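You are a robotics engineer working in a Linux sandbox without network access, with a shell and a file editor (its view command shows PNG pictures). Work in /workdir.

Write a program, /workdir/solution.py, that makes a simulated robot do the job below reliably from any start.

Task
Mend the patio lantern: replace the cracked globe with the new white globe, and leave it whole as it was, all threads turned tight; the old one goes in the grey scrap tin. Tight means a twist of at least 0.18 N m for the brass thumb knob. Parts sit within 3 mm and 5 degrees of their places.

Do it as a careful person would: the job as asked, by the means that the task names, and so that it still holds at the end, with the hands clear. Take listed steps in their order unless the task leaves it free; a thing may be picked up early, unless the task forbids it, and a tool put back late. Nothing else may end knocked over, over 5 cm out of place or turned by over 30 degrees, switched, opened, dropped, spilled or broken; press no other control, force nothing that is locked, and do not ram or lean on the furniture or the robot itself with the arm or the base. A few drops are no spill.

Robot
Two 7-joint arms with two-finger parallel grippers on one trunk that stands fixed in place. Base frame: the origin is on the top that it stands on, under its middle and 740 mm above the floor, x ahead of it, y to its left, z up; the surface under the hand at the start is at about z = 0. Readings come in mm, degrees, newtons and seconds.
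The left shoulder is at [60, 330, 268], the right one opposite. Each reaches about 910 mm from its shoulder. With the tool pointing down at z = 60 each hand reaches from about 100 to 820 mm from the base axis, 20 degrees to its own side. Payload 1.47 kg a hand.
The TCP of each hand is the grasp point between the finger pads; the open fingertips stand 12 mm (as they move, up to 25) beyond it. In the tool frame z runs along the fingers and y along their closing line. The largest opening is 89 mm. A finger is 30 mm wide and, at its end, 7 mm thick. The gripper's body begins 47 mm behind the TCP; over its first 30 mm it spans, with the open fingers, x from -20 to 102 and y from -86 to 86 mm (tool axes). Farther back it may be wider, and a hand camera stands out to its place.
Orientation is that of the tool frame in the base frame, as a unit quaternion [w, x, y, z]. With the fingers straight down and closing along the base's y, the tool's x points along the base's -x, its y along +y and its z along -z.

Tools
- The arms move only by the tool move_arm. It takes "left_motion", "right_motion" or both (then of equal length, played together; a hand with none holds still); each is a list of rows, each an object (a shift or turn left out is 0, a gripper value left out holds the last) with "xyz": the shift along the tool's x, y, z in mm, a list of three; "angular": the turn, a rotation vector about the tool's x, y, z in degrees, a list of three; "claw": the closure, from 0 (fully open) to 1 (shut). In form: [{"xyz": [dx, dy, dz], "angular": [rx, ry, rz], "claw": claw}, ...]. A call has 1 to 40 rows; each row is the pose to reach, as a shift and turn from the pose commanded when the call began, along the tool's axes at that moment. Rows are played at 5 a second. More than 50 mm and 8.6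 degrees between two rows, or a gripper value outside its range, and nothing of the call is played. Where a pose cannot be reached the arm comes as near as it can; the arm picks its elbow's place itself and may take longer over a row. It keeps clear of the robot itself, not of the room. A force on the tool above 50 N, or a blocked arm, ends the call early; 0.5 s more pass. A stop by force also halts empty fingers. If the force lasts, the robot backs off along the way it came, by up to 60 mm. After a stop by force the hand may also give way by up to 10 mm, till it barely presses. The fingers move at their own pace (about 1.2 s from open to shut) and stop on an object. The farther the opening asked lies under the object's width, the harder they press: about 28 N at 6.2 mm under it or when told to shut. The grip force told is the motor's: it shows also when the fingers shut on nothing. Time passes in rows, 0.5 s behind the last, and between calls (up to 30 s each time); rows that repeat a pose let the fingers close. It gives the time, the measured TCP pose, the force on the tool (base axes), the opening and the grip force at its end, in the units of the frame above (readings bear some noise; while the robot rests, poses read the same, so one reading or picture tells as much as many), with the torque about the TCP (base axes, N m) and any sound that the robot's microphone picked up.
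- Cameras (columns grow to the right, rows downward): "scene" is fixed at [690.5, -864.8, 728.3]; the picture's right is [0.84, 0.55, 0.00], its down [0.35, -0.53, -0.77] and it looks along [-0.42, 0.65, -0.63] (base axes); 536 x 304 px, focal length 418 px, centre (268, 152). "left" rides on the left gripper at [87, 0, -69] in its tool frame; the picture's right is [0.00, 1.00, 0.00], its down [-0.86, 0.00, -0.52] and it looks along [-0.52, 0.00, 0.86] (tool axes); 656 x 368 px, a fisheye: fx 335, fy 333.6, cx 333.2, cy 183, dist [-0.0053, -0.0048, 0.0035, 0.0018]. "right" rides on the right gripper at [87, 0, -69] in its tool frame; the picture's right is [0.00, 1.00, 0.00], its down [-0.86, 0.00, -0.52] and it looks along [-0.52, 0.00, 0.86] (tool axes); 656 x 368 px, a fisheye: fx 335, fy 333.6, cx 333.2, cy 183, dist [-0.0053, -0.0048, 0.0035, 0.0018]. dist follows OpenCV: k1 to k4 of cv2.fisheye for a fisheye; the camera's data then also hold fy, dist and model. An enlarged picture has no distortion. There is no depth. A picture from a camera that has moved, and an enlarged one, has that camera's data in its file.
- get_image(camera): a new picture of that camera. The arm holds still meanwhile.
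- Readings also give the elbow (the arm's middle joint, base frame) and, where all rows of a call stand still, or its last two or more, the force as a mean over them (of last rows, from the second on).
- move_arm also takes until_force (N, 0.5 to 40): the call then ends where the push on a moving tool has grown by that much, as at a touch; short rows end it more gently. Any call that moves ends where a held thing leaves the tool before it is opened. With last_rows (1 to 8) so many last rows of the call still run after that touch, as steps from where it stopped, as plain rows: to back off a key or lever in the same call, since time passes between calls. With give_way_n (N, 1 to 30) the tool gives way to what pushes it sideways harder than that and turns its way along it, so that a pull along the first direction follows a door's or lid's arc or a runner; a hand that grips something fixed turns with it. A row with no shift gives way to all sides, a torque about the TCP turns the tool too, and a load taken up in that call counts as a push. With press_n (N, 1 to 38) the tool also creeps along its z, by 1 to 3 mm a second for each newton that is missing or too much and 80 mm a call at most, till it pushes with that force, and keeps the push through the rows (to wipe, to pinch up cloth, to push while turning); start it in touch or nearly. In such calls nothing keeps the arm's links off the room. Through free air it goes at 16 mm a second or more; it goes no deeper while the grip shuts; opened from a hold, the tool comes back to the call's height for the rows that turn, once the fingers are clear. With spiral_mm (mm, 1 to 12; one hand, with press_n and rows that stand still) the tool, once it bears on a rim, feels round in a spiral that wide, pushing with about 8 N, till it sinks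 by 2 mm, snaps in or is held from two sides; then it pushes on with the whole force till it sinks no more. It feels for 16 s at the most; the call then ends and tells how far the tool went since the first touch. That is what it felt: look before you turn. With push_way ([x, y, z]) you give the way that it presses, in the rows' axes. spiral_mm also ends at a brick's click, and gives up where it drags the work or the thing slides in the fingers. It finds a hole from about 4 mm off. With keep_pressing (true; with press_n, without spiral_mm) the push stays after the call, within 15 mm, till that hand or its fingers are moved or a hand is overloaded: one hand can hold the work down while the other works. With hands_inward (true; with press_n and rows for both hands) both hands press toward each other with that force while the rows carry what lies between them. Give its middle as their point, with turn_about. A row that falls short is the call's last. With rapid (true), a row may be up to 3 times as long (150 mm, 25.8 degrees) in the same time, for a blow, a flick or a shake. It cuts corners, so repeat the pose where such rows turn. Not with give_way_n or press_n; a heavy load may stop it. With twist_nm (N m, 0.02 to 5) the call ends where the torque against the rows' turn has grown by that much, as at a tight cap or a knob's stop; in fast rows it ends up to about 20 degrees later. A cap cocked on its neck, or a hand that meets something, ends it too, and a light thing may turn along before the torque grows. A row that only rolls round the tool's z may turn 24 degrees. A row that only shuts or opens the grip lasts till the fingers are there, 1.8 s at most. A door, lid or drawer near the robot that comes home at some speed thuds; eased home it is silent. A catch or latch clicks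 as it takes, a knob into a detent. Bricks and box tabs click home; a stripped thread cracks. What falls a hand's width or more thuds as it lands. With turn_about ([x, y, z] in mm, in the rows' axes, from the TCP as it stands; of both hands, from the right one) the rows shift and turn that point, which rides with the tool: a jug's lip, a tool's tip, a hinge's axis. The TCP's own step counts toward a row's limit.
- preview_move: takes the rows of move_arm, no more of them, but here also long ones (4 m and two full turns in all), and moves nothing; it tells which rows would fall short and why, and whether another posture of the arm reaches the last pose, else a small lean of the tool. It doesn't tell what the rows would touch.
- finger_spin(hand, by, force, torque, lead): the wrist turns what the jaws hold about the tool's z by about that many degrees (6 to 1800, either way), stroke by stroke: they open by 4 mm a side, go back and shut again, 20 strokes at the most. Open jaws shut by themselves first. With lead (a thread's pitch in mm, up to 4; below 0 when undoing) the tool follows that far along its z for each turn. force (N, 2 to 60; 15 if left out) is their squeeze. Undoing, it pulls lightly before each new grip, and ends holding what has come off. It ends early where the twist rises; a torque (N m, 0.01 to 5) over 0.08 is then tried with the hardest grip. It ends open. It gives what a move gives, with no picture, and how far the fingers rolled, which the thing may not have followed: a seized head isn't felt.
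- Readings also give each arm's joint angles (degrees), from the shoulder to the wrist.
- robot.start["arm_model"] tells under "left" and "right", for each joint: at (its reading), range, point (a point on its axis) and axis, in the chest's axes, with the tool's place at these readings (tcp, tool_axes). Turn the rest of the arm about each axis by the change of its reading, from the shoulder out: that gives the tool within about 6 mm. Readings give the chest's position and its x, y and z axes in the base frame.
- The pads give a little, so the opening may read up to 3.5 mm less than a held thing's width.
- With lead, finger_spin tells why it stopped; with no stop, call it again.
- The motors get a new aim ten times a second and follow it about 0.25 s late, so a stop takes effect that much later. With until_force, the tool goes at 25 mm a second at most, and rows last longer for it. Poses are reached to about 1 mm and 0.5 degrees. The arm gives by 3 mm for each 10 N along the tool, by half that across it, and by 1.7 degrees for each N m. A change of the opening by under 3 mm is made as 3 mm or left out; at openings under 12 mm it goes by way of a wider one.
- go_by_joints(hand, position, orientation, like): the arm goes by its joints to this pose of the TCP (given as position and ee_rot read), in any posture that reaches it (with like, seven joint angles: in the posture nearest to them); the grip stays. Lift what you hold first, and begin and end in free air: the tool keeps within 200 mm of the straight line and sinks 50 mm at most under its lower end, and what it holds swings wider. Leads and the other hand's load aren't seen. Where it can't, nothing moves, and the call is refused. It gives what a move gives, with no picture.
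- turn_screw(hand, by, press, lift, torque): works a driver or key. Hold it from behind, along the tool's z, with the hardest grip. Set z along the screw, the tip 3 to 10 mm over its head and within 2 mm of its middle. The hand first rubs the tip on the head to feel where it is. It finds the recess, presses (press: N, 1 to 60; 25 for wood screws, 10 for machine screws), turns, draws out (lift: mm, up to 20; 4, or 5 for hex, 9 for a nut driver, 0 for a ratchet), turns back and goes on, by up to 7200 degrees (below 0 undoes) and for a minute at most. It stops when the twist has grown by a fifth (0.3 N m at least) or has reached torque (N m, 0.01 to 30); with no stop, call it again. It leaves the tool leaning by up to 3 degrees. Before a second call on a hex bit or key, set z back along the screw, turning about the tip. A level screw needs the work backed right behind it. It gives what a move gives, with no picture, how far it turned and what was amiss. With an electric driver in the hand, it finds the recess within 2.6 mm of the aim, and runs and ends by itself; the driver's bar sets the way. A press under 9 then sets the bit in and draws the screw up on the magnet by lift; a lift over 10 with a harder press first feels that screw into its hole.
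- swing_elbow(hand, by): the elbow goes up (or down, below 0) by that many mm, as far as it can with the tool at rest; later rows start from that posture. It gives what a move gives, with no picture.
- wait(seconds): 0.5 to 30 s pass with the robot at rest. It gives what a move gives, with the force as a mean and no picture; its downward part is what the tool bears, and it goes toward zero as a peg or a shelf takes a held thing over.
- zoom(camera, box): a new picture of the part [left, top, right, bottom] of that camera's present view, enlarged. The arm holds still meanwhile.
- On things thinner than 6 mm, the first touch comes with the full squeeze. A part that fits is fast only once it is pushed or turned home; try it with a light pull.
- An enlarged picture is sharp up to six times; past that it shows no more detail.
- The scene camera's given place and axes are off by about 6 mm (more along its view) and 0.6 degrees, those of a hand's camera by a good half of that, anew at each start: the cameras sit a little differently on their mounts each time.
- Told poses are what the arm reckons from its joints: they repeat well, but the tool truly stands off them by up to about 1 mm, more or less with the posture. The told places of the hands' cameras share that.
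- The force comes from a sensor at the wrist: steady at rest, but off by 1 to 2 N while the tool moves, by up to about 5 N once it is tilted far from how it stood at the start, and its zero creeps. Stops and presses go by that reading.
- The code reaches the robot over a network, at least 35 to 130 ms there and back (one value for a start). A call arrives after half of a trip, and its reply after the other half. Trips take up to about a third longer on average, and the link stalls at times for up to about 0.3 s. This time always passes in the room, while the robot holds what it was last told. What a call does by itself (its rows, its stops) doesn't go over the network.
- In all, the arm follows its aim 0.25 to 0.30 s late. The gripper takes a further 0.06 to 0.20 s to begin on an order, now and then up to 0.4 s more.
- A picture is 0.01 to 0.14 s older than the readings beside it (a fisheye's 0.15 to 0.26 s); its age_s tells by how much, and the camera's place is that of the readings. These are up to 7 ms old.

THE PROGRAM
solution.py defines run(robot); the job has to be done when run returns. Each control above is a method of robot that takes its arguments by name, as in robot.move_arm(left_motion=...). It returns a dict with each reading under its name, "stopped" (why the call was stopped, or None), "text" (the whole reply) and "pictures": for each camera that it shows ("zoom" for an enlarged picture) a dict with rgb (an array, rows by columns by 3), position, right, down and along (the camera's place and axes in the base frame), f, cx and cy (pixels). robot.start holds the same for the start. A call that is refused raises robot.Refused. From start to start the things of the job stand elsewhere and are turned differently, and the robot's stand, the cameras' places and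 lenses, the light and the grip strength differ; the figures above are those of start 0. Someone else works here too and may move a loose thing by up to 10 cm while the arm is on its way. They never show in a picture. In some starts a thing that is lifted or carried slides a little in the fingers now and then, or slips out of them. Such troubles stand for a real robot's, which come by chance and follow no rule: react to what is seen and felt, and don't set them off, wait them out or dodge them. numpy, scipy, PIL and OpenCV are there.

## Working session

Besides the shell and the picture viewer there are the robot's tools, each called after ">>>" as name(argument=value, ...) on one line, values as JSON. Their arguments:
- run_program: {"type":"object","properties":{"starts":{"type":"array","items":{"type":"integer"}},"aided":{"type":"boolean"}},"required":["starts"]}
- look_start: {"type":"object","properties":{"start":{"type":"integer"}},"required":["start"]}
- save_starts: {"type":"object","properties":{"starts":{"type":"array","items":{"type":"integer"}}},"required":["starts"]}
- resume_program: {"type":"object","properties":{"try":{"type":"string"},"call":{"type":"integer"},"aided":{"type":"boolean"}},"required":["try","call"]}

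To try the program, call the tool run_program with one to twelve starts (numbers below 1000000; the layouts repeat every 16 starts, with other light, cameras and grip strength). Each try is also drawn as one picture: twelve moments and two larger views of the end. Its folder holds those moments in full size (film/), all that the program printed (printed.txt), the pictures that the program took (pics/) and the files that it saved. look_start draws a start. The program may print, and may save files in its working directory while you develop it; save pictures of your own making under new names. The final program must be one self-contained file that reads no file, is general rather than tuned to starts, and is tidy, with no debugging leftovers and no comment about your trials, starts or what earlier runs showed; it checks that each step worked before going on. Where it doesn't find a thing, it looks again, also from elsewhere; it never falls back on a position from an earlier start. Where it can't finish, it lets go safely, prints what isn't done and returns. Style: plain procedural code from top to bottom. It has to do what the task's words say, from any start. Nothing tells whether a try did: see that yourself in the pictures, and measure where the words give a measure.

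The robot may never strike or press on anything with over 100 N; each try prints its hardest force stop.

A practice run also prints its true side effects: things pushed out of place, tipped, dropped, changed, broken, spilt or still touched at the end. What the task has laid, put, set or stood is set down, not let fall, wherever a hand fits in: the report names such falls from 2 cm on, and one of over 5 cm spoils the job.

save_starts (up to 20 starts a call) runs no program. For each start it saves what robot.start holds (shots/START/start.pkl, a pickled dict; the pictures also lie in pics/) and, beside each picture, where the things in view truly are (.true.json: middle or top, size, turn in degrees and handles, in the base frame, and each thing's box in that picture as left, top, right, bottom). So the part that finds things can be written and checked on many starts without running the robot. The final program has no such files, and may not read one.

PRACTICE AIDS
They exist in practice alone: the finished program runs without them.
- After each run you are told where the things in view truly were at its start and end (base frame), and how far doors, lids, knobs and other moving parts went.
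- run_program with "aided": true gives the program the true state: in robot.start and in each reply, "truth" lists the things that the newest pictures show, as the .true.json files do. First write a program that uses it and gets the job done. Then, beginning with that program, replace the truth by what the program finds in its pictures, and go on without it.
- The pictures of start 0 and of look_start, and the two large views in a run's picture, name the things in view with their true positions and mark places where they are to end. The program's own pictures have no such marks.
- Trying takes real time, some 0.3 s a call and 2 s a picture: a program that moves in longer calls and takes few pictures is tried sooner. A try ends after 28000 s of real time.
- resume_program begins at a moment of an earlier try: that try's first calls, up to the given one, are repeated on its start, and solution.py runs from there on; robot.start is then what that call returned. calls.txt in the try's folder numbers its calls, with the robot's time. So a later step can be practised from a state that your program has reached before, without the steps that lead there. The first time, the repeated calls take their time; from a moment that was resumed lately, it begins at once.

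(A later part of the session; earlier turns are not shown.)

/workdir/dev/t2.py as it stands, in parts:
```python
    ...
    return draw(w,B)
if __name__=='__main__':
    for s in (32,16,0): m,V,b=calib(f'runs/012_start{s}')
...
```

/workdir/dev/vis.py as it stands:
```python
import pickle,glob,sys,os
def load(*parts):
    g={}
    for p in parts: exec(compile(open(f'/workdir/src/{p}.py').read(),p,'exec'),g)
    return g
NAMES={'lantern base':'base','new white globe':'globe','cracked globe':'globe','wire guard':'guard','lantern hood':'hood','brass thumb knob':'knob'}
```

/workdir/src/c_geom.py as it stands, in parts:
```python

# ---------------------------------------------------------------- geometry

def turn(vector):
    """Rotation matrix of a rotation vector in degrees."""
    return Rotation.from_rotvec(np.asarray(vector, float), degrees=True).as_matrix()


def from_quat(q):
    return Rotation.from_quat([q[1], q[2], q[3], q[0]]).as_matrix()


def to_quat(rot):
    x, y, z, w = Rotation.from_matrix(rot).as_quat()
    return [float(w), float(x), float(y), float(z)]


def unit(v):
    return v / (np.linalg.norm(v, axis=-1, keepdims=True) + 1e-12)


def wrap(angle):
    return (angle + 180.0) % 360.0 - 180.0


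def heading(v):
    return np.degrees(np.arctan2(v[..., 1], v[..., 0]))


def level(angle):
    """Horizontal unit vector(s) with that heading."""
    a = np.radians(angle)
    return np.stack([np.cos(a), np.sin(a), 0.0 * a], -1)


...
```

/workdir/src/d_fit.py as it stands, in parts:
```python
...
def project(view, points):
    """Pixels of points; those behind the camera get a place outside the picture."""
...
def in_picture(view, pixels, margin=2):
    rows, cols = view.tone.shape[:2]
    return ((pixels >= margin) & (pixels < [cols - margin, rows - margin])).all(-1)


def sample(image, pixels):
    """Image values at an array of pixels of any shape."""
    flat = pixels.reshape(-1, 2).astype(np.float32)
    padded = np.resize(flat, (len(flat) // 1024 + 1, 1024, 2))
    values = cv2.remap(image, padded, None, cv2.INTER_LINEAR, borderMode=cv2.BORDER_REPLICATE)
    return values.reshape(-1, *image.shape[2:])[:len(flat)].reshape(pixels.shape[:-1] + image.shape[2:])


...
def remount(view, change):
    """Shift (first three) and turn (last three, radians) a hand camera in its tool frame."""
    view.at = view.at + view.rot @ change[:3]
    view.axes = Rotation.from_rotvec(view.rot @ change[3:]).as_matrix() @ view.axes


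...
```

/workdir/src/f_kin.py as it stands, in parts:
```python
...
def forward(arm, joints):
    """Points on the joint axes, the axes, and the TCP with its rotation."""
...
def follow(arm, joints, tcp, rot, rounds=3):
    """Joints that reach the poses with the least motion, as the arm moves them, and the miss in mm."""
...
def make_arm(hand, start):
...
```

```bash
cd /workdir && cat >> src/c_geom.py <<'E'


def tool_down(yaw, tilt=0.0):
    """Tool pointing down with its camera toward the heading yaw; tilt swings the fingers that way."""
    out = level(yaw)
    return np.column_stack([out, np.cross(-UP, out), -UP]) @ turn([0.0, tilt, 0.0])
E
sed -i 's/^# ---------------------------------------------------------------- geometry$/# ---------------------------------------------------------------- geometry\n\nUP = np.array([0.0, 0.0, 1.0])/' src/c_geom.py
cat > dev/ik1.py <<'E'
import sys; sys.path.insert(0,'dev')
from vis import *
globals().update(load('a_head','b_shapes','c_geom','f_kin'))
np.set_printoptions(precision=1,suppress=True,linewidth=200)
s=pickle.load(open('shots/1/start.pkl','rb'))
for h in ('left','right'):
    a=make_arm(h,s); sd=a.side
    for p,yaw,tilt in [((400,330,470),0,0),((350,200,500),-10,0),((600,200,500),-10,31),((285,460,600),30,0),((300,430,650),25,20),((330,330,650),0,40),((330,400,700),15,50)]:
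        p=np.array(p,float)*[1,sd,1]; yaw*=sd
        az=heading(p-a.points[1])
        j0=np.array([[-sd*az,0,0,90,0,90,0.]])
        j,m=follow(a,j0,p[None],tool_down(yaw,tilt)[None],20)
        pts=forward(a,j)[0][0]
        print(h,p,yaw,tilt,j[0],m,'elbow',pts[3],'wrist',pts[5])
for k in range(19):
    s=pickle.load(open(f'shots/{k}/start.pkl','rb')); print(k,s['left_position'],s['left_joint angles'][6],s['right_position'],s['right_joint angles'][6])
E
python3 dev/ik1.py
```

```text
left [400. 330. 470.] 0.0 0 [  0.  -20.    0.   96.5   0.  103.5   0. ] [0.] elbow [  9.  330.1 561.5] wrist [323.8 330.  716.8]
left [350. 200. 500.] -10.0 0 [ 24.  -21.    0.1  91.7   0.  109.3  14.1] [0.] elbow [  8.8 352.7 560.6] wrist [280.5 231.1 746.8]
left [600. 200. 500.] -10.0 31 [13.8 -4.5  0.6 89.3 -2.4 64.3  4.8] [0.] elbow [ 88.2 322.6 564.4] wrist [411.8 239.6 672.5]
left [285. 460. 600.] 30.0 0 [-30.  -15.    0.   64.4   0.  130.7   0. ] [0.] elbow [ 37.9 317.4 564.8] wrist [219.  421.9 846.8]
left [300. 430. 650.] 25.0 20 [-22.8 -25.3   0.7  69.2  -0.8 116.1   2.3] [0.] elbow [-11.5 299.4 555.5] wrist [157.4 366.9 855.9]
left [330. 330. 650.] 0.0 40 [  0.  -44.    0.   95.3  -0.   88.7   0. ] [0.] elbow [-105.8  330.1  515.5] wrist [113.  330.  790.1]
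left [330. 400. 700.] 15.0 50 [-14.6 -43.8   0.2  92.5  -0.3  81.3   0.5] [0.] elbow [-99.7 288.3 516. ] wrist [ 99.9 339.  800.3]
right [ 400. -330.  470.] -0.0 0 [ -0.  -20.    0.   96.5   0.  103.5  -0. ] [0.] elbow [   9.1 -329.9  561.5] wrist [ 324.  -329.9  716.7]
right [ 350. -200.  500.] 10.0 0 [ 24.  -21.    0.1  91.7   0.  109.3  14.1] [0.] elbow [   8.9 -352.6  560.6] wrist [ 280.6 -231.   746.7]
right [ 600. -200.  500.] 10.0 31 [13.8 -4.5  0.6 89.4 -2.4 64.3  4.8] [0.] elbow [  88.4 -322.4  564.5] wrist [ 412.  -239.5  672.5]
right [ 285. -460.  600.] -30.0 0 [-30.1 -15.1   0.   64.4   0.  130.7  -0. ] [0.] elbow [  38.1 -317.1  564.8] wrist [ 219.2 -421.9  846.7]
right [ 300. -430.  650.] -25.0 20 [-22.9 -25.3   0.6  69.2  -0.7 116.1   2.3] [0.] elbow [ -11.2 -299.1  555.6] wrist [ 157.6 -366.9  855.9]
right [ 330. -330.  650.] -0.0 40 [ -0.  -44.    0.   95.3   0.   88.7  -0. ] [0.] elbow [-105.6 -329.9  515.6] wrist [ 113.2 -329.9  790.2]
right [ 330. -400.  700.] -15.0 50 [-14.7 -43.8   0.2  92.5  -0.3  81.4   0.5] [0.] elbow [ -99.4 -288.   516. ] wrist [ 100.1 -339.   800.4]
0 [462.5, -10.9, 344.0] -137.7 [358.5, -543.5, 421.4] 139.4
1 [388.8, 50.4, 328.7] -140.1 [403.6, -227.0, 325.6] -138.8
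2 [348.0, 383.6, 397.0] 149.6 [462.7, 3.0, 312.9] -138.9
3 [391.1, 20.6, 403.5] -137.2 [467.4, -422.3, 323.2] 156.2
4 [327.0, 330.3, 356.4] 162.4 [433.7, -329.9, 357.0] -137.7
5 [387.4, -55.3, 291.3] -130.0 [384.6, -512.6, 338.1] 140.2
6 [459.1, 464.8, 330.9] 159.1 [391.7, 9.9, 417.5] -134.1
7 [370.2, 366.8, 330.4] 150.2 [392.0, 6.4, 386.5] -134.5
8 [386.9, -60.3, 291.8] -129.7 [402.9, -502.3, 346.6] 142.2
9 [318.7, -30.8, 369.6] -126.6 [403.6, -415.0, 403.2] 149.4
10 [462.8, 21.5, 378.1] -140.9 [349.8, -302.3, 329.2] -138.7
11 [382.6, 260.4, 360.7] -140.8 [387.5, -57.1, 356.6] -140.7
12 [319.1, 29.2, 376.7] -134.2 [415.3, -474.7, 352.3] 146.3
13 [386.3, -63.7, 335.2] -128.7 [374.2, -520.0, 343.8] 140.4
14 [324.3, 220.2, 414.5] -136.2 [462.3, -24.6, 316.2] -141.9
15 [375.5, 112.1, 386.2] -141.7 [372.9, -275.1, 321.1] -139.3
16 [386.2, -63.1, 291.2] -129.3 [350.0, -537.1, 366.3] 138.6
17 [483.3, 82.5, 351.1] -149.3 [313.3, -236.5, 418.3] -138.0
18 [400.3, 459.9, 392.3] 147.1 [391.0, -22.3, 404.3] -137.2
```

```bash
cd /workdir && cat > src/g_motion.py <<'E'

# ---------------------------------------------------------------- moving and looking
# A pose is (tcp, rot). arm.aim and arm.aim_rot follow the pose that the arm was last told.


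def call(job, name, **arguments):
    reply = getattr(job.robot, name)(**arguments)
    job.now.update(reply)
    return reply


def reading(job, arm, name):
    return np.array(job.now[arm.hand + "_" + name], float)


def pose_of(job, arm):
    return reading(job, arm, "position"), from_quat(job.now[arm.hand + "_ee_rot"])


def claw_for(opening):
    return float(np.interp(opening, [0, 12.9, 26.9, 44.6, 58, 70.8, 88.8], [1, 0.85, 0.7, 0.5, 0.35, 0.2, 0]))


def line(start, end, mm, degrees=8.0):
    """Poses on the straight way from start (left out) to end."""
    swing = Rotation.from_matrix(start[1].T @ end[1]).as_rotvec(degrees=True)
    count = int(np.ceil(max(np.linalg.norm(end[0] - start[0]) / mm, np.linalg.norm(swing) / degrees, 1)))
    return [(start[0] + (end[0] - start[0]) * f, start[1] @ turn(swing * f)) for f in np.arange(1, count + 1) / count]


def rows_for(arm, poses, opening=None):
    claw = {} if opening is None else {"claw": claw_for(opening)}
    return [{"xyz": ((tcp - arm.aim) @ arm.aim_rot).tolist(), **claw,
             "angular": Rotation.from_matrix(arm.aim_rot.T @ rot).as_rotvec(degrees=True).tolist()} for tcp, rot in poses]


def play(job, arm, poses, opening=None, **options):
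    """Move through the poses. Tells whether the last one was reached without a stop."""
    while poses:
        count = next((k for k, (_, rot) in enumerate(poses[:40]) if np.trace(arm.aim_rot.T @ rot) < -0.9), 40)
        chunk, poses = poses[:count], poses[count:]
        reply = call(job, "move_arm", **{arm.hand + "_motion": rows_for(arm, chunk, opening)}, **options)
        arm.aim, arm.aim_rot = chunk[-1]
        cut_short = bool(reply["stopped"]) or "out of reach" in reply["text"]
        if cut_short or "press_n" in options:
            arm.aim, arm.aim_rot = pose_of(job, arm)
        if cut_short:
            return False
    return True


def move(job, arm, tcp, rot=None, mm=35.0, rest=0, opening=None, **options):
    """Move straight to a pose and stay there for rest rows."""
    end = np.array(tcp, float), arm.aim_rot if rot is None else rot
    return play(job, arm, line((arm.aim, arm.aim_rot), end, mm) + [end] * rest, opening, **options)


def set_fingers(job, arm, opening):
    call(job, "move_arm", **{arm.hand + "_motion": [{"claw": claw_for(opening)}]})


def natural_joints(arm, tcp, rot):
    """The elbow-up posture for a pose."""
    azimuth = heading(tcp - arm.points[1])
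    wrist = wrap(heading(np.cross(rot[:, 1], rot[:, 2] - UP)) - azimuth)
    seed = np.array([[-arm.side * azimuth, 0, 0, 90, 0, 90, arm.side * wrist]])
    return follow(arm, seed, tcp[None], rot[None], 20)[0][0]


def go_by_joints(job, arm, tcp, rot):
    call(job, "go_by_joints", hand=arm.hand, position=tcp.tolist(), orientation=to_quat(rot),
         like=natural_joints(arm, tcp, rot).tolist())
    arm.aim, arm.aim_rot = pose_of(job, arm)


def view_from(job, picture, arm=None):
    """A picture with its camera's data, ready for measuring."""
    view = SimpleNamespace(
        at=np.array(picture["position"], float), axes=unit(np.array([picture[k] for k in ("right", "down", "along")])).T,
        dist=picture.get("dist"), focal=np.array([picture["f"], picture.get("fy", picture["f"])]),
        centre=np.array([picture["cx"], picture["cy"]]), rgb=picture["rgb"], hand=arm and arm.hand,
        tone=cv2.GaussianBlur(np.log(picture["rgb"].astype(np.float32) + 20), (0, 0), 1.0))
    if arm:
        view.tcp, view.rot = pose_of(job, arm)
        view.opening = float(reading(job, arm, "opening"))
        remount(view, arm.mount)
    return view


def look(job, arm=None):
    """A wide view from a hand's camera, or from the scene camera."""
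    camera = arm.hand if arm else "scene"
    return view_from(job, call(job, "get_image", camera=camera)["pictures"][camera], arm)


def look_closely(job, arm, point, size):
    """An enlarged view that spans size mm around a point."""
    wide = view_from_mount(job, arm)
    rows, cols = job.robot.start["pictures"][arm.hand]["rgb"].shape[:2]
    half = min(wide.focal[0] * np.arctan(size / 2 / np.linalg.norm(point - wide.at)), rows / 2 - 1)
    middle = np.clip(project(wide, point), half, [cols - half, rows - half])
    box = np.concatenate([middle - half, middle + half]).tolist()
    return view_from(job, call(job, "zoom", camera=arm.hand, box=box)["pictures"]["zoom"], arm)


def view_from_mount(job, arm):
    """Where the hand's camera now is, without a picture."""
    start = job.robot.start
    view = view_from(job, start["pictures"][arm.hand])
    tcp, rot = pose_of(job, arm)
    change = rot @ from_quat(start[arm.hand + "_ee_rot"]).T
    view.at, view.axes = tcp + change @ (view.at - start[arm.hand + "_position"]), change @ view.axes
    return view


def unfold(job):
    """Raise both hands apart, turning their cameras outward."""
    ways = {}
    for arm in job.arms:
        tcp, rot = arm.aim + [0, 0, max(420 - arm.aim[2], 10)], arm.aim_rot
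        end = np.array([400.0, 300.0 * arm.side, 480.0])
        roll = 0.9 * arm.side * reading(job, arm, "joint angles")[6]
        ways[arm.hand] = [(arm.aim + (tcp - arm.aim) * f, rot) for f in np.linspace(0.2, 1, 5)]
        ways[arm.hand] += [(tcp + (end - tcp) * f, rot @ turn([0, 0, roll * f])) for f in np.linspace(0.05, 1, 20)]
    call(job, "move_arm", **{arm.hand + "_motion": rows_for(arm, ways[arm.hand]) for arm in job.arms})
    for arm in job.arms:
        arm.aim, arm.aim_rot = pose_of(job, arm)
E
cat > dev/wrap.py <<'E'

# ---- dev harness
import sys, pickle, traceback
np.set_printoptions(precision=1, suppress=True, linewidth=200)
TRUTH = {}
class Wrap:
    def __init__(s, robot):
        s.r = robot; s.start = robot.start; s.n = 0; s.k = 0; s.last = {}; s.log = []; s.see(robot.start)
    def see(s, r):
        t = r.get('truth')
        if t:
            for x in (t['things'] if isinstance(t, dict) else t): TRUTH[x['name']] = x
        s.last.update({a: b for a, b in r.items() if a not in ('pictures', 'truth')})
    def __getattr__(s, n):
        f = getattr(s.r, n)
        def g(**k):
            r = f(**k); s.k += 1
            s.see(r)
            if n != 'preview_move':
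                s.log.append(dict(call=n, args=k, r={a: b for a, b in r.items() if a != 'pictures'}))
                ex = [l[:170] for l in r['text'].split('\n') if not l.startswith(('left_', 'right_', 'chest', 't:', 'head', 'stops so far', 'picture')) and 'joints allow' not in l and 'as was asked' not in l]
                if ex and n not in ('zoom', 'get_image'): print('   !!', s.k, r.get('t'), ex)
            for cam, p in (r.get('pictures') or {}).items():
                h = k.get('camera'); z = dict(p); z['truth'] = dict(TRUTH); z['hand'] = h; z['call'] = s.k
                z['rgb'] = cv2.imencode('.png', p['rgb'])[1]
                z['now'] = {a: b for a, b in s.last.items() if a != 'text'}
                pickle.dump(z, open('v%03d_%s.pkl' % (s.n, cam), 'wb')); s.n += 1
            return r
        return g
_run = run
def run(robot):
    sys.stdout = open('log.txt', 'w', buffering=1)
    w = Wrap(robot)
    pickle.dump({a: b for a, b in robot.start.items()}, open('start.pkl', 'wb'))
    try: _run(w)
    except Exception: traceback.print_exc(file=sys.stdout); raise
    finally: pickle.dump(w.log, open('calls.pkl', 'wb')); sys.stdout.flush()
E
cat > dev/x_survey.py <<'E'

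def run(robot):
    job = SimpleNamespace(robot=robot, now=dict(robot.start), arms=[make_arm(h, robot.start) for h in ("left", "right")])
    unfold(job)
    print([(job.now[a.hand+'_position'], job.now[a.hand+'_joint angles']) for a in job.arms])
    for arm in job.arms:
        for k, (x, y, z, yaw, tilt) in enumerate([(350, 200, 500, -10, 0), (600, 200, 500, -10, 31), (330, 380, 680, 5, 35)]):
            tcp, rot = np.array([x, y * arm.side, z], float), tool_down(yaw * arm.side, tilt)
            if k == 0: go_by_joints(job, arm, tcp, rot)
            move(job, arm, tcp, rot, rest=1)
            print(arm.hand, job.now['t'], job.now[arm.hand+'_position'], job.now[arm.hand+'_joint angles'], natural_joints(arm, tcp, rot))
            look(job, arm)
    look(job)
E
cat > dev/build.sh <<'E'
#!/bin/sh
# usage: build.sh [extra files appended]
cd /workdir
cat src/*.py "$@" > solution.py
python3 -c "import ast;ast.parse(open('solution.py').read())" && wc -l solution.py
E
chmod +x dev/build.sh; dev/build.sh dev/x_survey.py dev/wrap.py
```

```text
491 solution.py
```

>>> run_program(starts=[0,1,2,3,4,5,6,7], aided=true)

```text
start 0: the program ran to its end; ended at 23 s after 16 calls; force stops 0; side effects: none; picture: runs/013_start0/film.png
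truly, at the start (base frame, mm): lantern base middle [411.0, -463.0, 74.0], turned -177.0 degrees; new white globe middle [497.0, -229.0, 35.0], turned -18.0 degrees; wire guard middle [411.0, -463.0, 82.0], turned -177.0 degrees; lantern hood middle [411.0, -463.0, 131.0], turned -177.0 degrees; brass thumb knob middle [411.0, -463.0, 151.0], turned -177.0 degrees; cracked globe middle [411.0, -463.0, 79.0], turned -177.0 degrees; lantern scrap top [226.0, 14.0, 4.0], turned -45.0 degrees; lantern leaflet middle [583.0, -19.0, 133.0], turned -31.0 degrees; grey scrap tin middle [226.0, 14.0, 15.0], turned -45.0 degrees
truly, at the end (base frame, mm): lantern base middle [411.0, -463.0, 74.0], turned -177.0 degrees; new white globe middle [497.0, -229.0, 35.0], turned -18.0 degrees; wire guard middle [411.0, -463.0, 82.0], turned -177.0 degrees; lantern hood middle [411.0, -463.0, 131.0], turned -177.0 degrees; brass thumb knob middle [411.0, -463.0, 151.0], turned -177.0 degrees; cracked globe middle [411.0, -463.0, 79.0], turned -177.0 degrees; lantern scrap top [226.0, 14.0, 4.0], turned -45.0 degrees

start 1: the program ran to its end; ended at 23 s after 16 calls; force stops 0; side effects: none; picture: runs/013_start1/film.png
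truly, at the start (base frame, mm): lantern base middle [686.0, -191.0, 74.0], turned -82.0 degrees; new white globe middle [798.0, 72.0, 35.0], turned 34.0 degrees; wire guard middle [686.0, -191.0, 82.0], turned -82.0 degrees; lantern hood middle [686.0, -191.0, 131.0], turned -82.0 degrees; brass thumb knob middle [686.0, -191.0, 151.0], turned -82.0 degrees; cracked globe middle [686.0, -191.0, 79.0], turned -82.0 degrees; lantern scrap top [300.0, 20.0, 4.0], turned 0.0 degrees; grey scrap tin middle [300.0, 20.0, 15.0], turned 0.0 degrees
truly, at the end (base frame, mm): lantern base middle [686.0, -191.0, 74.0], turned -82.0 degrees; new white globe middle [798.0, 72.0, 35.0], turned 34.0 degrees; wire guard middle [686.0, -191.0, 82.0], turned -82.0 degrees; lantern hood middle [686.0, -191.0, 131.0], turned -82.0 degrees; brass thumb knob middle [686.0, -191.0, 151.0], turned -82.0 degrees; cracked globe middle [686.0, -191.0, 79.0], turned -82.0 degrees; lantern scrap top [300.0, 20.0, 4.0], turned 0.0 degrees

start 2: the program ran to its end; ended at 23 s after 16 calls; force stops 0; side effects: none; picture: runs/013_start2/film.png
truly, at the start (base frame, mm): lantern base middle [473.0, 282.0, 74.0], turned 80.0 degrees; new white globe middle [546.0, 124.0, 35.0], turned -10.0 degrees; wire guard middle [473.0, 282.0, 82.0], turned 80.0 degrees; lantern hood middle [473.0, 282.0, 131.0], turned 80.0 degrees; brass thumb knob middle [473.0, 282.0, 151.0], turned 80.0 degrees; cracked globe middle [473.0, 282.0, 79.0], turned 80.0 degrees; lantern scrap top [800.0, -20.0, 4.0], turned 180.0 degrees; lantern leaflet middle [654.0, -266.0, 133.0], turned -179.0 degrees
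truly, at the end (base frame, mm): lantern base middle [473.0, 282.0, 74.0], turned 80.0 degrees; new white globe middle [546.0, 124.0, 35.0], turned -10.0 degrees; wire guard middle [473.0, 282.0, 82.0], turned 80.0 degrees; lantern hood middle [473.0, 282.0, 131.0], turned 80.0 degrees; brass thumb knob middle [473.0, 282.0, 151.0], turned 80.0 degrees; cracked globe middle [473.0, 282.0, 79.0], turned 80.0 degrees; lantern scrap top [800.0, -20.0, 4.0], turned 180.0 degrees

start 3: the program ran to its end; ended at 24 s after 16 calls; force stops 0; side effects: none; picture: runs/013_start3/film.png
truly, at the start (base frame, mm): lantern base middle [172.0, -136.0, 74.0], turned -130.0 degrees; new white globe middle [408.0, -148.0, 35.0], turned -77.0 degrees; wire guard middle [172.0, -136.0, 82.0], turned -130.0 degrees; lantern hood middle [172.0, -136.0, 131.0], turned -130.0 degrees; brass thumb knob middle [172.0, -136.0, 151.0], turned -130.0 degrees; cracked globe middle [172.0, -136.0, 79.0], turned -130.0 degrees; lantern scrap top [370.0, 250.0, 4.0], turned -90.0 degrees; lantern leaflet middle [591.0, -60.0, 133.0], turned -94.0 degrees
truly, at the end (base frame, mm): lantern base middle [172.0, -136.0, 74.0], turned -130.0 degrees; new white globe middle [408.0, -148.0, 35.0], turned -77.0 degrees; wire guard middle [172.0, -136.0, 82.0], turned -130.0 degrees; lantern hood middle [172.0, -136.0, 131.0], turned -130.0 degrees; brass thumb knob middle [172.0, -136.0, 151.0], turned -130.0 degrees; cracked globe middle [172.0, -136.0, 79.0], turned -130.0 degrees; lantern scrap top [370.0, 250.0, 4.0], turned -90.0 degrees

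start 4: the program ran to its end; ended at 22 s after 16 calls; force stops 0; side effects: none; picture: runs/013_start4/film.png
truly, at the start (base frame, mm): lantern base middle [555.0, -119.0, 74.0], turned -107.0 degrees; new white globe middle [662.0, -231.0, 35.0], turned 7.0 degrees; wire guard middle [555.0, -119.0, 82.0], turned -107.0 degrees; lantern hood middle [555.0, -119.0, 131.0], turned -107.0 degrees; brass thumb knob middle [555.0, -119.0, 151.0], turned -107.0 degrees; cracked globe middle [555.0, -119.0, 79.0], turned -107.0 degrees; lantern scrap top [200.0, 20.0, 4.0], turned 0.0 degrees; lantern leaflet middle [360.0, 325.0, 133.0], turned 12.0 degrees
truly, at the end (base frame, mm): lantern base middle [555.0, -119.0, 74.0], turned -107.0 degrees; new white globe middle [662.0, -231.0, 35.0], turned 7.0 degrees; wire guard middle [555.0, -119.0, 82.0], turned -107.0 degrees; lantern hood middle [555.0, -119.0, 131.0], turned -107.0 degrees; brass thumb knob middle [555.0, -119.0, 151.0], turned -107.0 degrees; cracked globe middle [555.0, -119.0, 79.0], turned -107.0 degrees; lantern scrap top [200.0, 20.0, 4.0], turned 0.0 degrees

start 5: the program ran to its end; ended at 23 s after 16 calls; force stops 0; side effects: none; picture: runs/013_start5/film.png
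truly, at the start (base frame, mm): lantern base middle [314.0, -326.0, 74.0], turned 177.0 degrees; new white globe middle [375.0, -169.0, 35.0], turned -166.0 degrees; wire guard middle [314.0, -326.0, 82.0], turned 177.0 degrees; lantern hood middle [314.0, -326.0, 131.0], turned 177.0 degrees; brass thumb knob middle [314.0, -326.0, 151.0], turned 177.0 degrees; cracked globe middle [314.0, -326.0, 79.0], turned 177.0 degrees; lantern scrap top [370.0, 250.0, 4.0], turned -90.0 degrees; lantern leaflet middle [589.0, -54.0, 133.0], turned -96.0 degrees; grey scrap tin middle [370.0, 250.0, 15.0], turned -90.0 degrees
truly, at the end (base frame, mm): lantern base middle [314.0, -326.0, 74.0], turned 177.0 degrees; new white globe middle [375.0, -169.0, 35.0], turned -166.0 degrees; wire guard middle [314.0, -326.0, 82.0], turned 177.0 degrees; lantern hood middle [314.0, -326.0, 131.0], turned 177.0 degrees; brass thumb knob middle [314.0, -326.0, 151.0], turned 177.0 degrees; cracked globe middle [314.0, -326.0, 79.0], turned 177.0 degrees; lantern scrap top [370.0, 250.0, 4.0], turned -90.0 degrees

start 6: the program ran to its end; ended at 22 s after 16 calls; force stops 0; side effects: none; picture: runs/013_start6/film.png
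truly, at the start (base frame, mm): lantern base middle [386.0, 208.0, 74.0], turned 66.0 degrees; new white globe middle [432.0, 96.0, 35.0], turned -92.0 degrees; wire guard middle [386.0, 208.0, 82.0], turned 66.0 degrees; lantern hood middle [386.0, 208.0, 131.0], turned 66.0 degrees; brass thumb knob middle [386.0, 208.0, 151.0], turned 66.0 degrees; cracked globe middle [386.0, 208.0, 79.0], turned 66.0 degrees; lantern scrap top [800.0, -20.0, 4.0], turned 180.0 degrees
truly, at the end (base frame, mm): lantern base middle [386.0, 208.0, 74.0], turned 66.0 degrees; new white globe middle [432.0, 96.0, 35.0], turned -92.0 degrees; wire guard middle [386.0, 208.0, 82.0], turned 66.0 degrees; lantern hood middle [386.0, 208.0, 131.0], turned 66.0 degrees; brass thumb knob middle [386.0, 208.0, 151.0], turned 66.0 degrees; cracked globe middle [386.0, 208.0, 79.0], turned 66.0 degrees; lantern scrap top [800.0, -20.0, 4.0], turned 180.0 degrees

start 7: the program ran to its end; ended at 23 s after 16 calls; force stops 0; side effects: none; picture: runs/013_start7/film.png
truly, at the start (base frame, mm): lantern base middle [437.0, 253.0, 74.0], turned 43.0 degrees; new white globe middle [337.0, 26.0, 35.0], turned 20.0 degrees; wire guard middle [437.0, 253.0, 82.0], turned 43.0 degrees; lantern hood middle [437.0, 253.0, 131.0], turned 43.0 degrees; brass thumb knob middle [437.0, 253.0, 151.0], turned 43.0 degrees; cracked globe middle [437.0, 253.0, 79.0], turned 43.0 degrees; lantern scrap top [800.0, -20.0, 4.0], turned 180.0 degrees; lantern leaflet middle [472.0, -314.0, 133.0], turned -161.0 degrees
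truly, at the end (base frame, mm): lantern base middle [437.0, 253.0, 74.0], turned 43.0 degrees; new white globe middle [337.0, 26.0, 35.0], turned 20.0 degrees; wire guard middle [437.0, 253.0, 82.0], turned 43.0 degrees; lantern hood middle [437.0, 253.0, 131.0], turned 43.0 degrees; brass thumb knob middle [437.0, 253.0, 151.0], turned 43.0 degrees; cracked globe middle [437.0, 253.0, 79.0], turned 43.0 degrees; lantern scrap top [800.0, -20.0, 4.0], turned 180.0 degrees
```

>>> run_program(starts=[8,9,10,11,12,13,14,15], aided=true)

```text
start 8: the program ran to its end; ended at 24 s after 16 calls; force stops 0; side effects: none; picture: runs/014_start8/film.png
truly, at the start (base frame, mm): lantern base middle [164.0, -194.0, 74.0], turned -131.0 degrees; new white globe middle [345.0, -194.0, 35.0], turned 4.0 degrees; wire guard middle [164.0, -194.0, 82.0], turned -131.0 degrees; lantern hood middle [164.0, -194.0, 131.0], turned -131.0 degrees; brass thumb knob middle [164.0, -194.0, 151.0], turned -131.0 degrees; cracked globe middle [164.0, -194.0, 79.0], turned -131.0 degrees; lantern scrap top [370.0, 150.0, 4.0], turned -90.0 degrees; lantern leaflet middle [649.0, -43.0, 133.0], turned -85.0 degrees; grey scrap tin middle [370.0, 150.0, 15.0], turned -90.0 degrees
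truly, at the end (base frame, mm): lantern base middle [164.0, -194.0, 74.0], turned -131.0 degrees; new white globe middle [345.0, -194.0, 35.0], turned 4.0 degrees; wire guard middle [164.0, -194.0, 82.0], turned -131.0 degrees; lantern hood middle [164.0, -194.0, 131.0], turned -131.0 degrees; brass thumb knob middle [164.0, -194.0, 151.0], turned -131.0 degrees; cracked globe middle [164.0, -194.0, 79.0], turned -131.0 degrees; lantern scrap top [370.0, 150.0, 4.0], turned -90.0 degrees

start 9: the program ran to its end; ended at 23 s after 16 calls; force stops 0; side effects: none; picture: runs/014_start9/film.png
truly, at the start (base frame, mm): lantern base middle [568.0, -305.0, 74.0], turned -63.0 degrees; new white globe middle [726.0, -52.0, 35.0], turned 1.0 degrees; wire guard middle [568.0, -305.0, 82.0], turned -63.0 degrees; lantern hood middle [568.0, -305.0, 131.0], turned -63.0 degrees; brass thumb knob middle [568.0, -305.0, 151.0], turned -63.0 degrees; cracked globe middle [568.0, -305.0, 79.0], turned -63.0 degrees; lantern scrap top [300.0, 20.0, 4.0], turned 0.0 degrees; grey scrap tin middle [300.0, 20.0, 15.0], turned 0.0 degrees
truly, at the end (base frame, mm): lantern base middle [568.0, -305.0, 74.0], turned -63.0 degrees; new white globe middle [726.0, -52.0, 35.0], turned 1.0 degrees; wire guard middle [568.0, -305.0, 82.0], turned -63.0 degrees; lantern hood middle [568.0, -305.0, 131.0], turned -63.0 degrees; brass thumb knob middle [568.0, -305.0, 151.0], turned -63.0 degrees; cracked globe middle [568.0, -305.0, 79.0], turned -63.0 degrees; lantern scrap top [300.0, 20.0, 4.0], turned 0.0 degrees

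start 10: the program ran to its end; ended at 24 s after 16 calls; force stops 0; side effects: none; picture: runs/014_start10/film.png
truly, at the start (base frame, mm): lantern base middle [627.0, -292.0, 74.0], turned -74.0 degrees; new white globe middle [669.0, 117.0, 35.0], turned 164.0 degrees; wire guard middle [627.0, -292.0, 82.0], turned -74.0 degrees; lantern hood middle [627.0, -292.0, 131.0], turned -74.0 degrees; brass thumb knob middle [627.0, -292.0, 151.0], turned -74.0 degrees; cracked globe middle [627.0, -292.0, 79.0], turned -74.0 degrees; lantern scrap top [300.0, 20.0, 4.0], turned 0.0 degrees; grey scrap tin middle [300.0, 20.0, 15.0], turned 0.0 degrees; lantern leaflet middle [420.0, 357.0, 133.0], turned -5.0 degrees
truly, at the end (base frame, mm): lantern base middle [627.0, -292.0, 74.0], turned -74.0 degrees; new white globe middle [669.0, 117.0, 35.0], turned 164.0 degrees; wire guard middle [627.0, -292.0, 82.0], turned -74.0 degrees; lantern hood middle [627.0, -292.0, 131.0], turned -74.0 degrees; brass thumb knob middle [627.0, -292.0, 151.0], turned -74.0 degrees; cracked globe middle [627.0, -292.0, 79.0], turned -74.0 degrees; lantern scrap top [300.0, 20.0, 4.0], turned 0.0 degrees

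start 11: the program ran to its end; ended at 23 s after 16 calls; force stops 0; side effects: none; picture: runs/014_start11/film.png
truly, at the start (base frame, mm): lantern base middle [237.0, 108.0, 74.0], turned 48.0 degrees; new white globe middle [519.0, -103.0, 35.0], turned -68.0 degrees; wire guard middle [237.0, 108.0, 82.0], turned 48.0 degrees; lantern hood middle [237.0, 108.0, 131.0], turned 48.0 degrees; brass thumb knob middle [237.0, 108.0, 151.0], turned 48.0 degrees; cracked globe middle [237.0, 108.0, 79.0], turned 48.0 degrees; lantern scrap top [800.0, -20.0, 4.0], turned 180.0 degrees
truly, at the end (base frame, mm): lantern base middle [237.0, 108.0, 74.0], turned 48.0 degrees; new white globe middle [519.0, -103.0, 35.0], turned -68.0 degrees; wire guard middle [237.0, 108.0, 82.0], turned 48.0 degrees; lantern hood middle [237.0, 108.0, 131.0], turned 48.0 degrees; brass thumb knob middle [237.0, 108.0, 151.0], turned 48.0 degrees; cracked globe middle [237.0, 108.0, 79.0], turned 48.0 degrees; lantern scrap top [800.0, -20.0, 4.0], turned 180.0 degrees

start 12: the program ran to its end; ended at 23 s after 16 calls; force stops 0; side effects: none; picture: runs/014_start12/film.png
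truly, at the start (base frame, mm): lantern base middle [283.0, -207.0, 74.0], turned -145.0 degrees; new white globe middle [39.0, 97.0, 35.0], turned -170.0 degrees; wire guard middle [283.0, -207.0, 82.0], turned -145.0 degrees; lantern hood middle [283.0, -207.0, 131.0], turned -145.0 degrees; brass thumb knob middle [283.0, -207.0, 151.0], turned -145.0 degrees; cracked globe middle [283.0, -207.0, 79.0], turned -145.0 degrees; lantern scrap top [370.0, 350.0, 4.0], turned -90.0 degrees; lantern leaflet middle [585.0, 64.0, 133.0], turned -94.0 degrees
truly, at the end (base frame, mm): lantern base middle [283.0, -207.0, 74.0], turned -145.0 degrees; new white globe middle [39.0, 97.0, 35.0], turned -170.0 degrees; wire guard middle [283.0, -207.0, 82.0], turned -145.0 degrees; lantern hood middle [283.0, -207.0, 131.0], turned -145.0 degrees; brass thumb knob middle [283.0, -207.0, 151.0], turned -145.0 degrees; cracked globe middle [283.0, -207.0, 79.0], turned -145.0 degrees; lantern scrap top [370.0, 350.0, 4.0], turned -90.0 degrees

start 13: the program ran to its end; ended at 24 s after 16 calls; force stops 0; side effects: none; picture: runs/014_start13/film.png
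truly, at the start (base frame, mm): lantern base middle [166.0, -141.0, 74.0], turned 141.0 degrees; new white globe middle [34.0, -210.0, 35.0], turned 62.0 degrees; wire guard middle [166.0, -141.0, 82.0], turned 141.0 degrees; lantern hood middle [166.0, -141.0, 131.0], turned 141.0 degrees; brass thumb knob middle [166.0, -141.0, 151.0], turned 141.0 degrees; cracked globe middle [166.0, -141.0, 79.0], turned 141.0 degrees; lantern scrap top [370.0, 150.0, 4.0], turned -90.0 degrees; lantern leaflet middle [665.0, 34.0, 133.0], turned -101.0 degrees; grey scrap tin middle [370.0, 150.0, 15.0], turned -90.0 degrees
truly, at the end (base frame, mm): lantern base middle [166.0, -141.0, 74.0], turned 141.0 degrees; new white globe middle [34.0, -210.0, 35.0], turned 62.0 degrees; wire guard middle [166.0, -141.0, 82.0], turned 141.0 degrees; lantern hood middle [166.0, -141.0, 131.0], turned 141.0 degrees; brass thumb knob middle [166.0, -141.0, 151.0], turned 141.0 degrees; cracked globe middle [166.0, -141.0, 79.0], turned 141.0 degrees; lantern scrap top [370.0, 150.0, 4.0], turned -90.0 degrees

start 14: the program ran to its end; ended at 23 s after 16 calls; force stops 0; side effects: none; picture: runs/014_start14/film.png
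truly, at the start (base frame, mm): lantern base middle [536.0, 217.0, 74.0], turned 82.0 degrees; new white globe middle [402.0, -103.0, 35.0], turned -41.0 degrees; wire guard middle [536.0, 217.0, 82.0], turned 82.0 degrees; lantern hood middle [536.0, 217.0, 131.0], turned 82.0 degrees; brass thumb knob middle [536.0, 217.0, 151.0], turned 82.0 degrees; cracked globe middle [536.0, 217.0, 79.0], turned 82.0 degrees; lantern scrap top [800.0, -20.0, 4.0], turned 180.0 degrees; lantern leaflet middle [680.0, -275.0, 133.0], turned -171.0 degrees
truly, at the end (base frame, mm): lantern base middle [536.0, 217.0, 74.0], turned 82.0 degrees; new white globe middle [402.0, -103.0, 35.0], turned -41.0 degrees; wire guard middle [536.0, 217.0, 82.0], turned 82.0 degrees; lantern hood middle [536.0, 217.0, 131.0], turned 82.0 degrees; brass thumb knob middle [536.0, 217.0, 151.0], turned 82.0 degrees; cracked globe middle [536.0, 217.0, 79.0], turned 82.0 degrees; lantern scrap top [800.0, -20.0, 4.0], turned 180.0 degrees

start 15: the program ran to its end; ended at 23 s after 16 calls; force stops 0; side effects: none; picture: runs/014_start15/film.png
truly, at the start (base frame, mm): lantern base middle [737.0, -170.0, 74.0], turned -124.0 degrees; new white globe middle [615.0, -108.0, 35.0], turned 54.0 degrees; wire guard middle [737.0, -170.0, 82.0], turned -124.0 degrees; lantern hood middle [737.0, -170.0, 131.0], turned -124.0 degrees; brass thumb knob middle [737.0, -170.0, 151.0], turned -124.0 degrees; cracked globe middle [737.0, -170.0, 79.0], turned -124.0 degrees; lantern scrap top [300.0, 20.0, 4.0], turned 0.0 degrees; lantern leaflet middle [530.0, 279.0, 133.0], turned -20.0 degrees; grey scrap tin middle [300.0, 20.0, 15.0], turned 0.0 degrees
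truly, at the end (base frame, mm): lantern base middle [737.0, -170.0, 74.0], turned -124.0 degrees; new white globe middle [615.0, -108.0, 35.0], turned 54.0 degrees; wire guard middle [737.0, -170.0, 82.0], turned -124.0 degrees; lantern hood middle [737.0, -170.0, 131.0], turned -124.0 degrees; brass thumb knob middle [737.0, -170.0, 151.0], turned -124.0 degrees; cracked globe middle [737.0, -170.0, 79.0], turned -124.0 degrees; lantern scrap top [300.0, 20.0, 4.0], turned 0.0 degrees
```

```bash
cd /workdir; cat runs/013_start1/log.txt | cut -c1-200; grep -h '!!' runs/01[34]*/log.txt | cut -c1-200 | head; cat > dev/common.py <<'E'
import sys,pickle,glob,os,time; sys.path.insert(0,'/workdir/dev')
for _p in sorted(glob.glob('/workdir/src/*.py')): exec(compile(open(_p).read(),_p,'exec'))
np.set_printoptions(precision=1,suppress=True,linewidth=200)
NAMES={'lantern base':'base','new white globe':'globe','cracked globe':'globe','wire guard':'guard','lantern hood':'hood','brass thumb knob':'knob'}
def load_view(f,mount=None):
    z=pickle.load(open(f,'rb')); z['rgb']=cv2.imdecode(z['rgb'],-1)
    job=SimpleNamespace(now=z['now']); h=z['hand']
    arm=SimpleNamespace(hand=h,mount=np.zeros(6) if mount is None else mount) if h in('left','right') else None
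    v=view_from(job,z,arm); v.truth=z['truth']; v.now=z['now']; v.call=z['call']; return v
def views_of(d): return [load_view(f) for f in sorted(glob.glob(d+'/v*.pkl'))]
def job_of(d):
    s=pickle.load(open(d+'/start.pkl','rb'))
    return SimpleNamespace(robot=SimpleNamespace(start=s),now=dict(s),arms=[make_arm(h,s) for h in('left','right')])
def sdir(k): return glob.glob(f'/workdir/runs/01[34]_start{k}')[0]
def montage(ims,cols,name='/workdir/dev/m.png',size=None):
    size=size or ims[0].shape[1::-1]
    ims=[cv2.resize(i if i.ndim==3 else np.dstack([i]*3),size,interpolation=cv2.INTER_AREA) for i in ims]
    while len(ims)%cols: ims.append(ims[0]*0)
    cv2.imwrite(name,np.vstack([np.hstack(ims[k:k+cols]) for k in range(0,len(ims),cols)])[:,:,::-1])
E
python3 - <<'E'
exec(open('/workdir/dev/common.py').read())
ims=[]
for k in (0,1,12): ims+=[v.rgb for v in views_of(sdir(k))[:6]]
montage(ims,3)
E
```

```text
[([400.0, 299.9, 480.0], [9.5, -19.1, -3.3, 93.8, -0.9, 105.0, -47.5]), ([400.0, -299.6, 480.2], [45.9, -22.6, -27.7, 93.5, -10.8, 106.3, -37.7])]
left 8.6 [350.1, 200.2, 499.9] [24.0, -20.6, 0.2, 91.3, -0.1, 109.7, 14.2] [ 24.2 -21.    0.   91.7   0.  109.3  14.2]
left 11.0 [600.6, 200.4, 498.8] [19.5, -4.2, -4.8, 88.9, -3.2, 64.8, 5.3] [13.9 -4.5  0.5 89.3 -2.5 64.3  4.8]
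left 14.1 [330.5, 379.3, 680.7] [13.3, -33.7, -8.0, 77.2, -10.7, 101.6, 4.7] [-10.7 -33.2  -1.7  78.3   3.4 100.1  -5.8]
right 17.0 [350.0, -199.9, 500.0] [23.8, -21.1, 0.1, 91.8, 0.3, 109.1, 14.0] [ 24.1 -21.    0.   91.7   0.  109.3  14.2]
right 19.4 [599.6, -199.4, 499.4] [19.4, -4.5, -4.7, 89.2, -2.8, 64.6, 5.3] [13.9 -4.5  0.5 89.4 -2.5 64.3  4.8]
right 22.5 [330.1, -381.1, 679.1] [13.1, -34.1, -8.5, 77.9, -10.1, 101.1, 4.6] [-10.8 -33.2  -1.8  78.3   3.4 100.1  -5.9]
```

View /workdir/dev/m.png

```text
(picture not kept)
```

```bash
cd /workdir && ls runs | tail -20 | tr '\n' ' ' && cat > dev/c1.py <<'E'
exec(open('/workdir/dev/common.py').read())
LEAF={0:(583,-19,-31),2:(654,-266,-179),3:(591,-60,-94),4:(360,325,12),5:(589,-54,-96),7:(472,-314,-161),8:(649,-43,-85),10:(420,357,-5),12:(585,64,-94),13:(665,34,-101),14:(680,-275,-171),15:(530,279,-20)}
def chroma(v):
    t=cv2.GaussianBlur(np.log(v.rgb.astype(np.float32)+12),(0,0),1.0)
    return np.dstack([t[...,0]-t[...,1],t[...,1]-t[...,2],t.mean(-1)])
if __name__=='__main__':
    import matplotlib; matplotlib.use('Agg'); import matplotlib.pyplot as plt
    fig,ax=plt.subplots(2,2,figsize=(15,12))
    D={k:[] for k in ('wood','hood','globe','tin','leaf')}; D2={k:[] for k in D}
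    for k in range(16):
        for v in views_of(sdir(k))[:6]:
            T=v.truth; c=chroma(v)
            L=np.array(T['lantern base']['centre'])*[1,1,0]; g=np.array(T['new white globe']['centre'])*[1,1,0]; t=np.array(T['lantern scrap']['top'])
            ang=np.arange(0,360,30.)
            near=heading(v.at-g)+np.array([-30,0,30.])
            P={'wood':np.vstack([L+level(ang)*110,t+level(ang)*130,g+level(ang)*70])*[1,1,0],'hood':L+level(ang)*32+[0,0,125],'globe':np.vstack([g+level(ang)*20.6+[0,0,70],g+level(near)*22+[0,0,40]]),'tin':t+level(ang)*20}
            grid=np.stack(np.meshgrid(np.arange(100,700,20.),np.arange(-250,300,20.),[0.]),-1).reshape(-1,3); u=project(v,grid); s=sample(c,u[in_picture(v,u)]); s=s[s[:,0]>0.15]; ref=np.median(s,0)
            for n,p in P.items():
                u=project(v,p); u=u[in_picture(v,u)&(u[:,1]<230)]
                if len(u): D[n]+=list(sample(c,u)); D2[n]+=list(sample(c,u)-ref)
            if k<16 and v.call in (4,11): print(k,v.hand,np.round(ref*100),end=' | ')
    for row,d in enumerate((D,D2)):
        for n,col in zip(d,'ygbkr'):
            a=np.array(d[n])
            if len(a): ax[row,0].plot(a[:,0],a[:,1],col+'.',ms=2); ax[row,1].plot(a[:,0],a[:,2],col+'.',ms=2)
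    for a in ax.ravel(): a.grid()
    plt.tight_layout(); plt.savefig('dev/m.png',dpi=80)
E
python3 dev/c1.py 2>&1 | tail -5
```

```text
011_start8 012_start0 012_start16 012_start32 013_start0 013_start1 013_start2 013_start3 013_start4 013_start5 013_start6 013_start7 014_start10 014_start11 014_start12 014_start13 014_start14 014_start15 014_start8 014_start9 Traceback (most recent call last):
  File "/workdir/dev/c1.py", line 7, in <module>
    import matplotlib; matplotlib.use('Agg'); import matplotlib.pyplot as plt
    ^^^^^^^^^^^^^^^^^
ModuleNotFoundError: No module named 'matplotlib'
```

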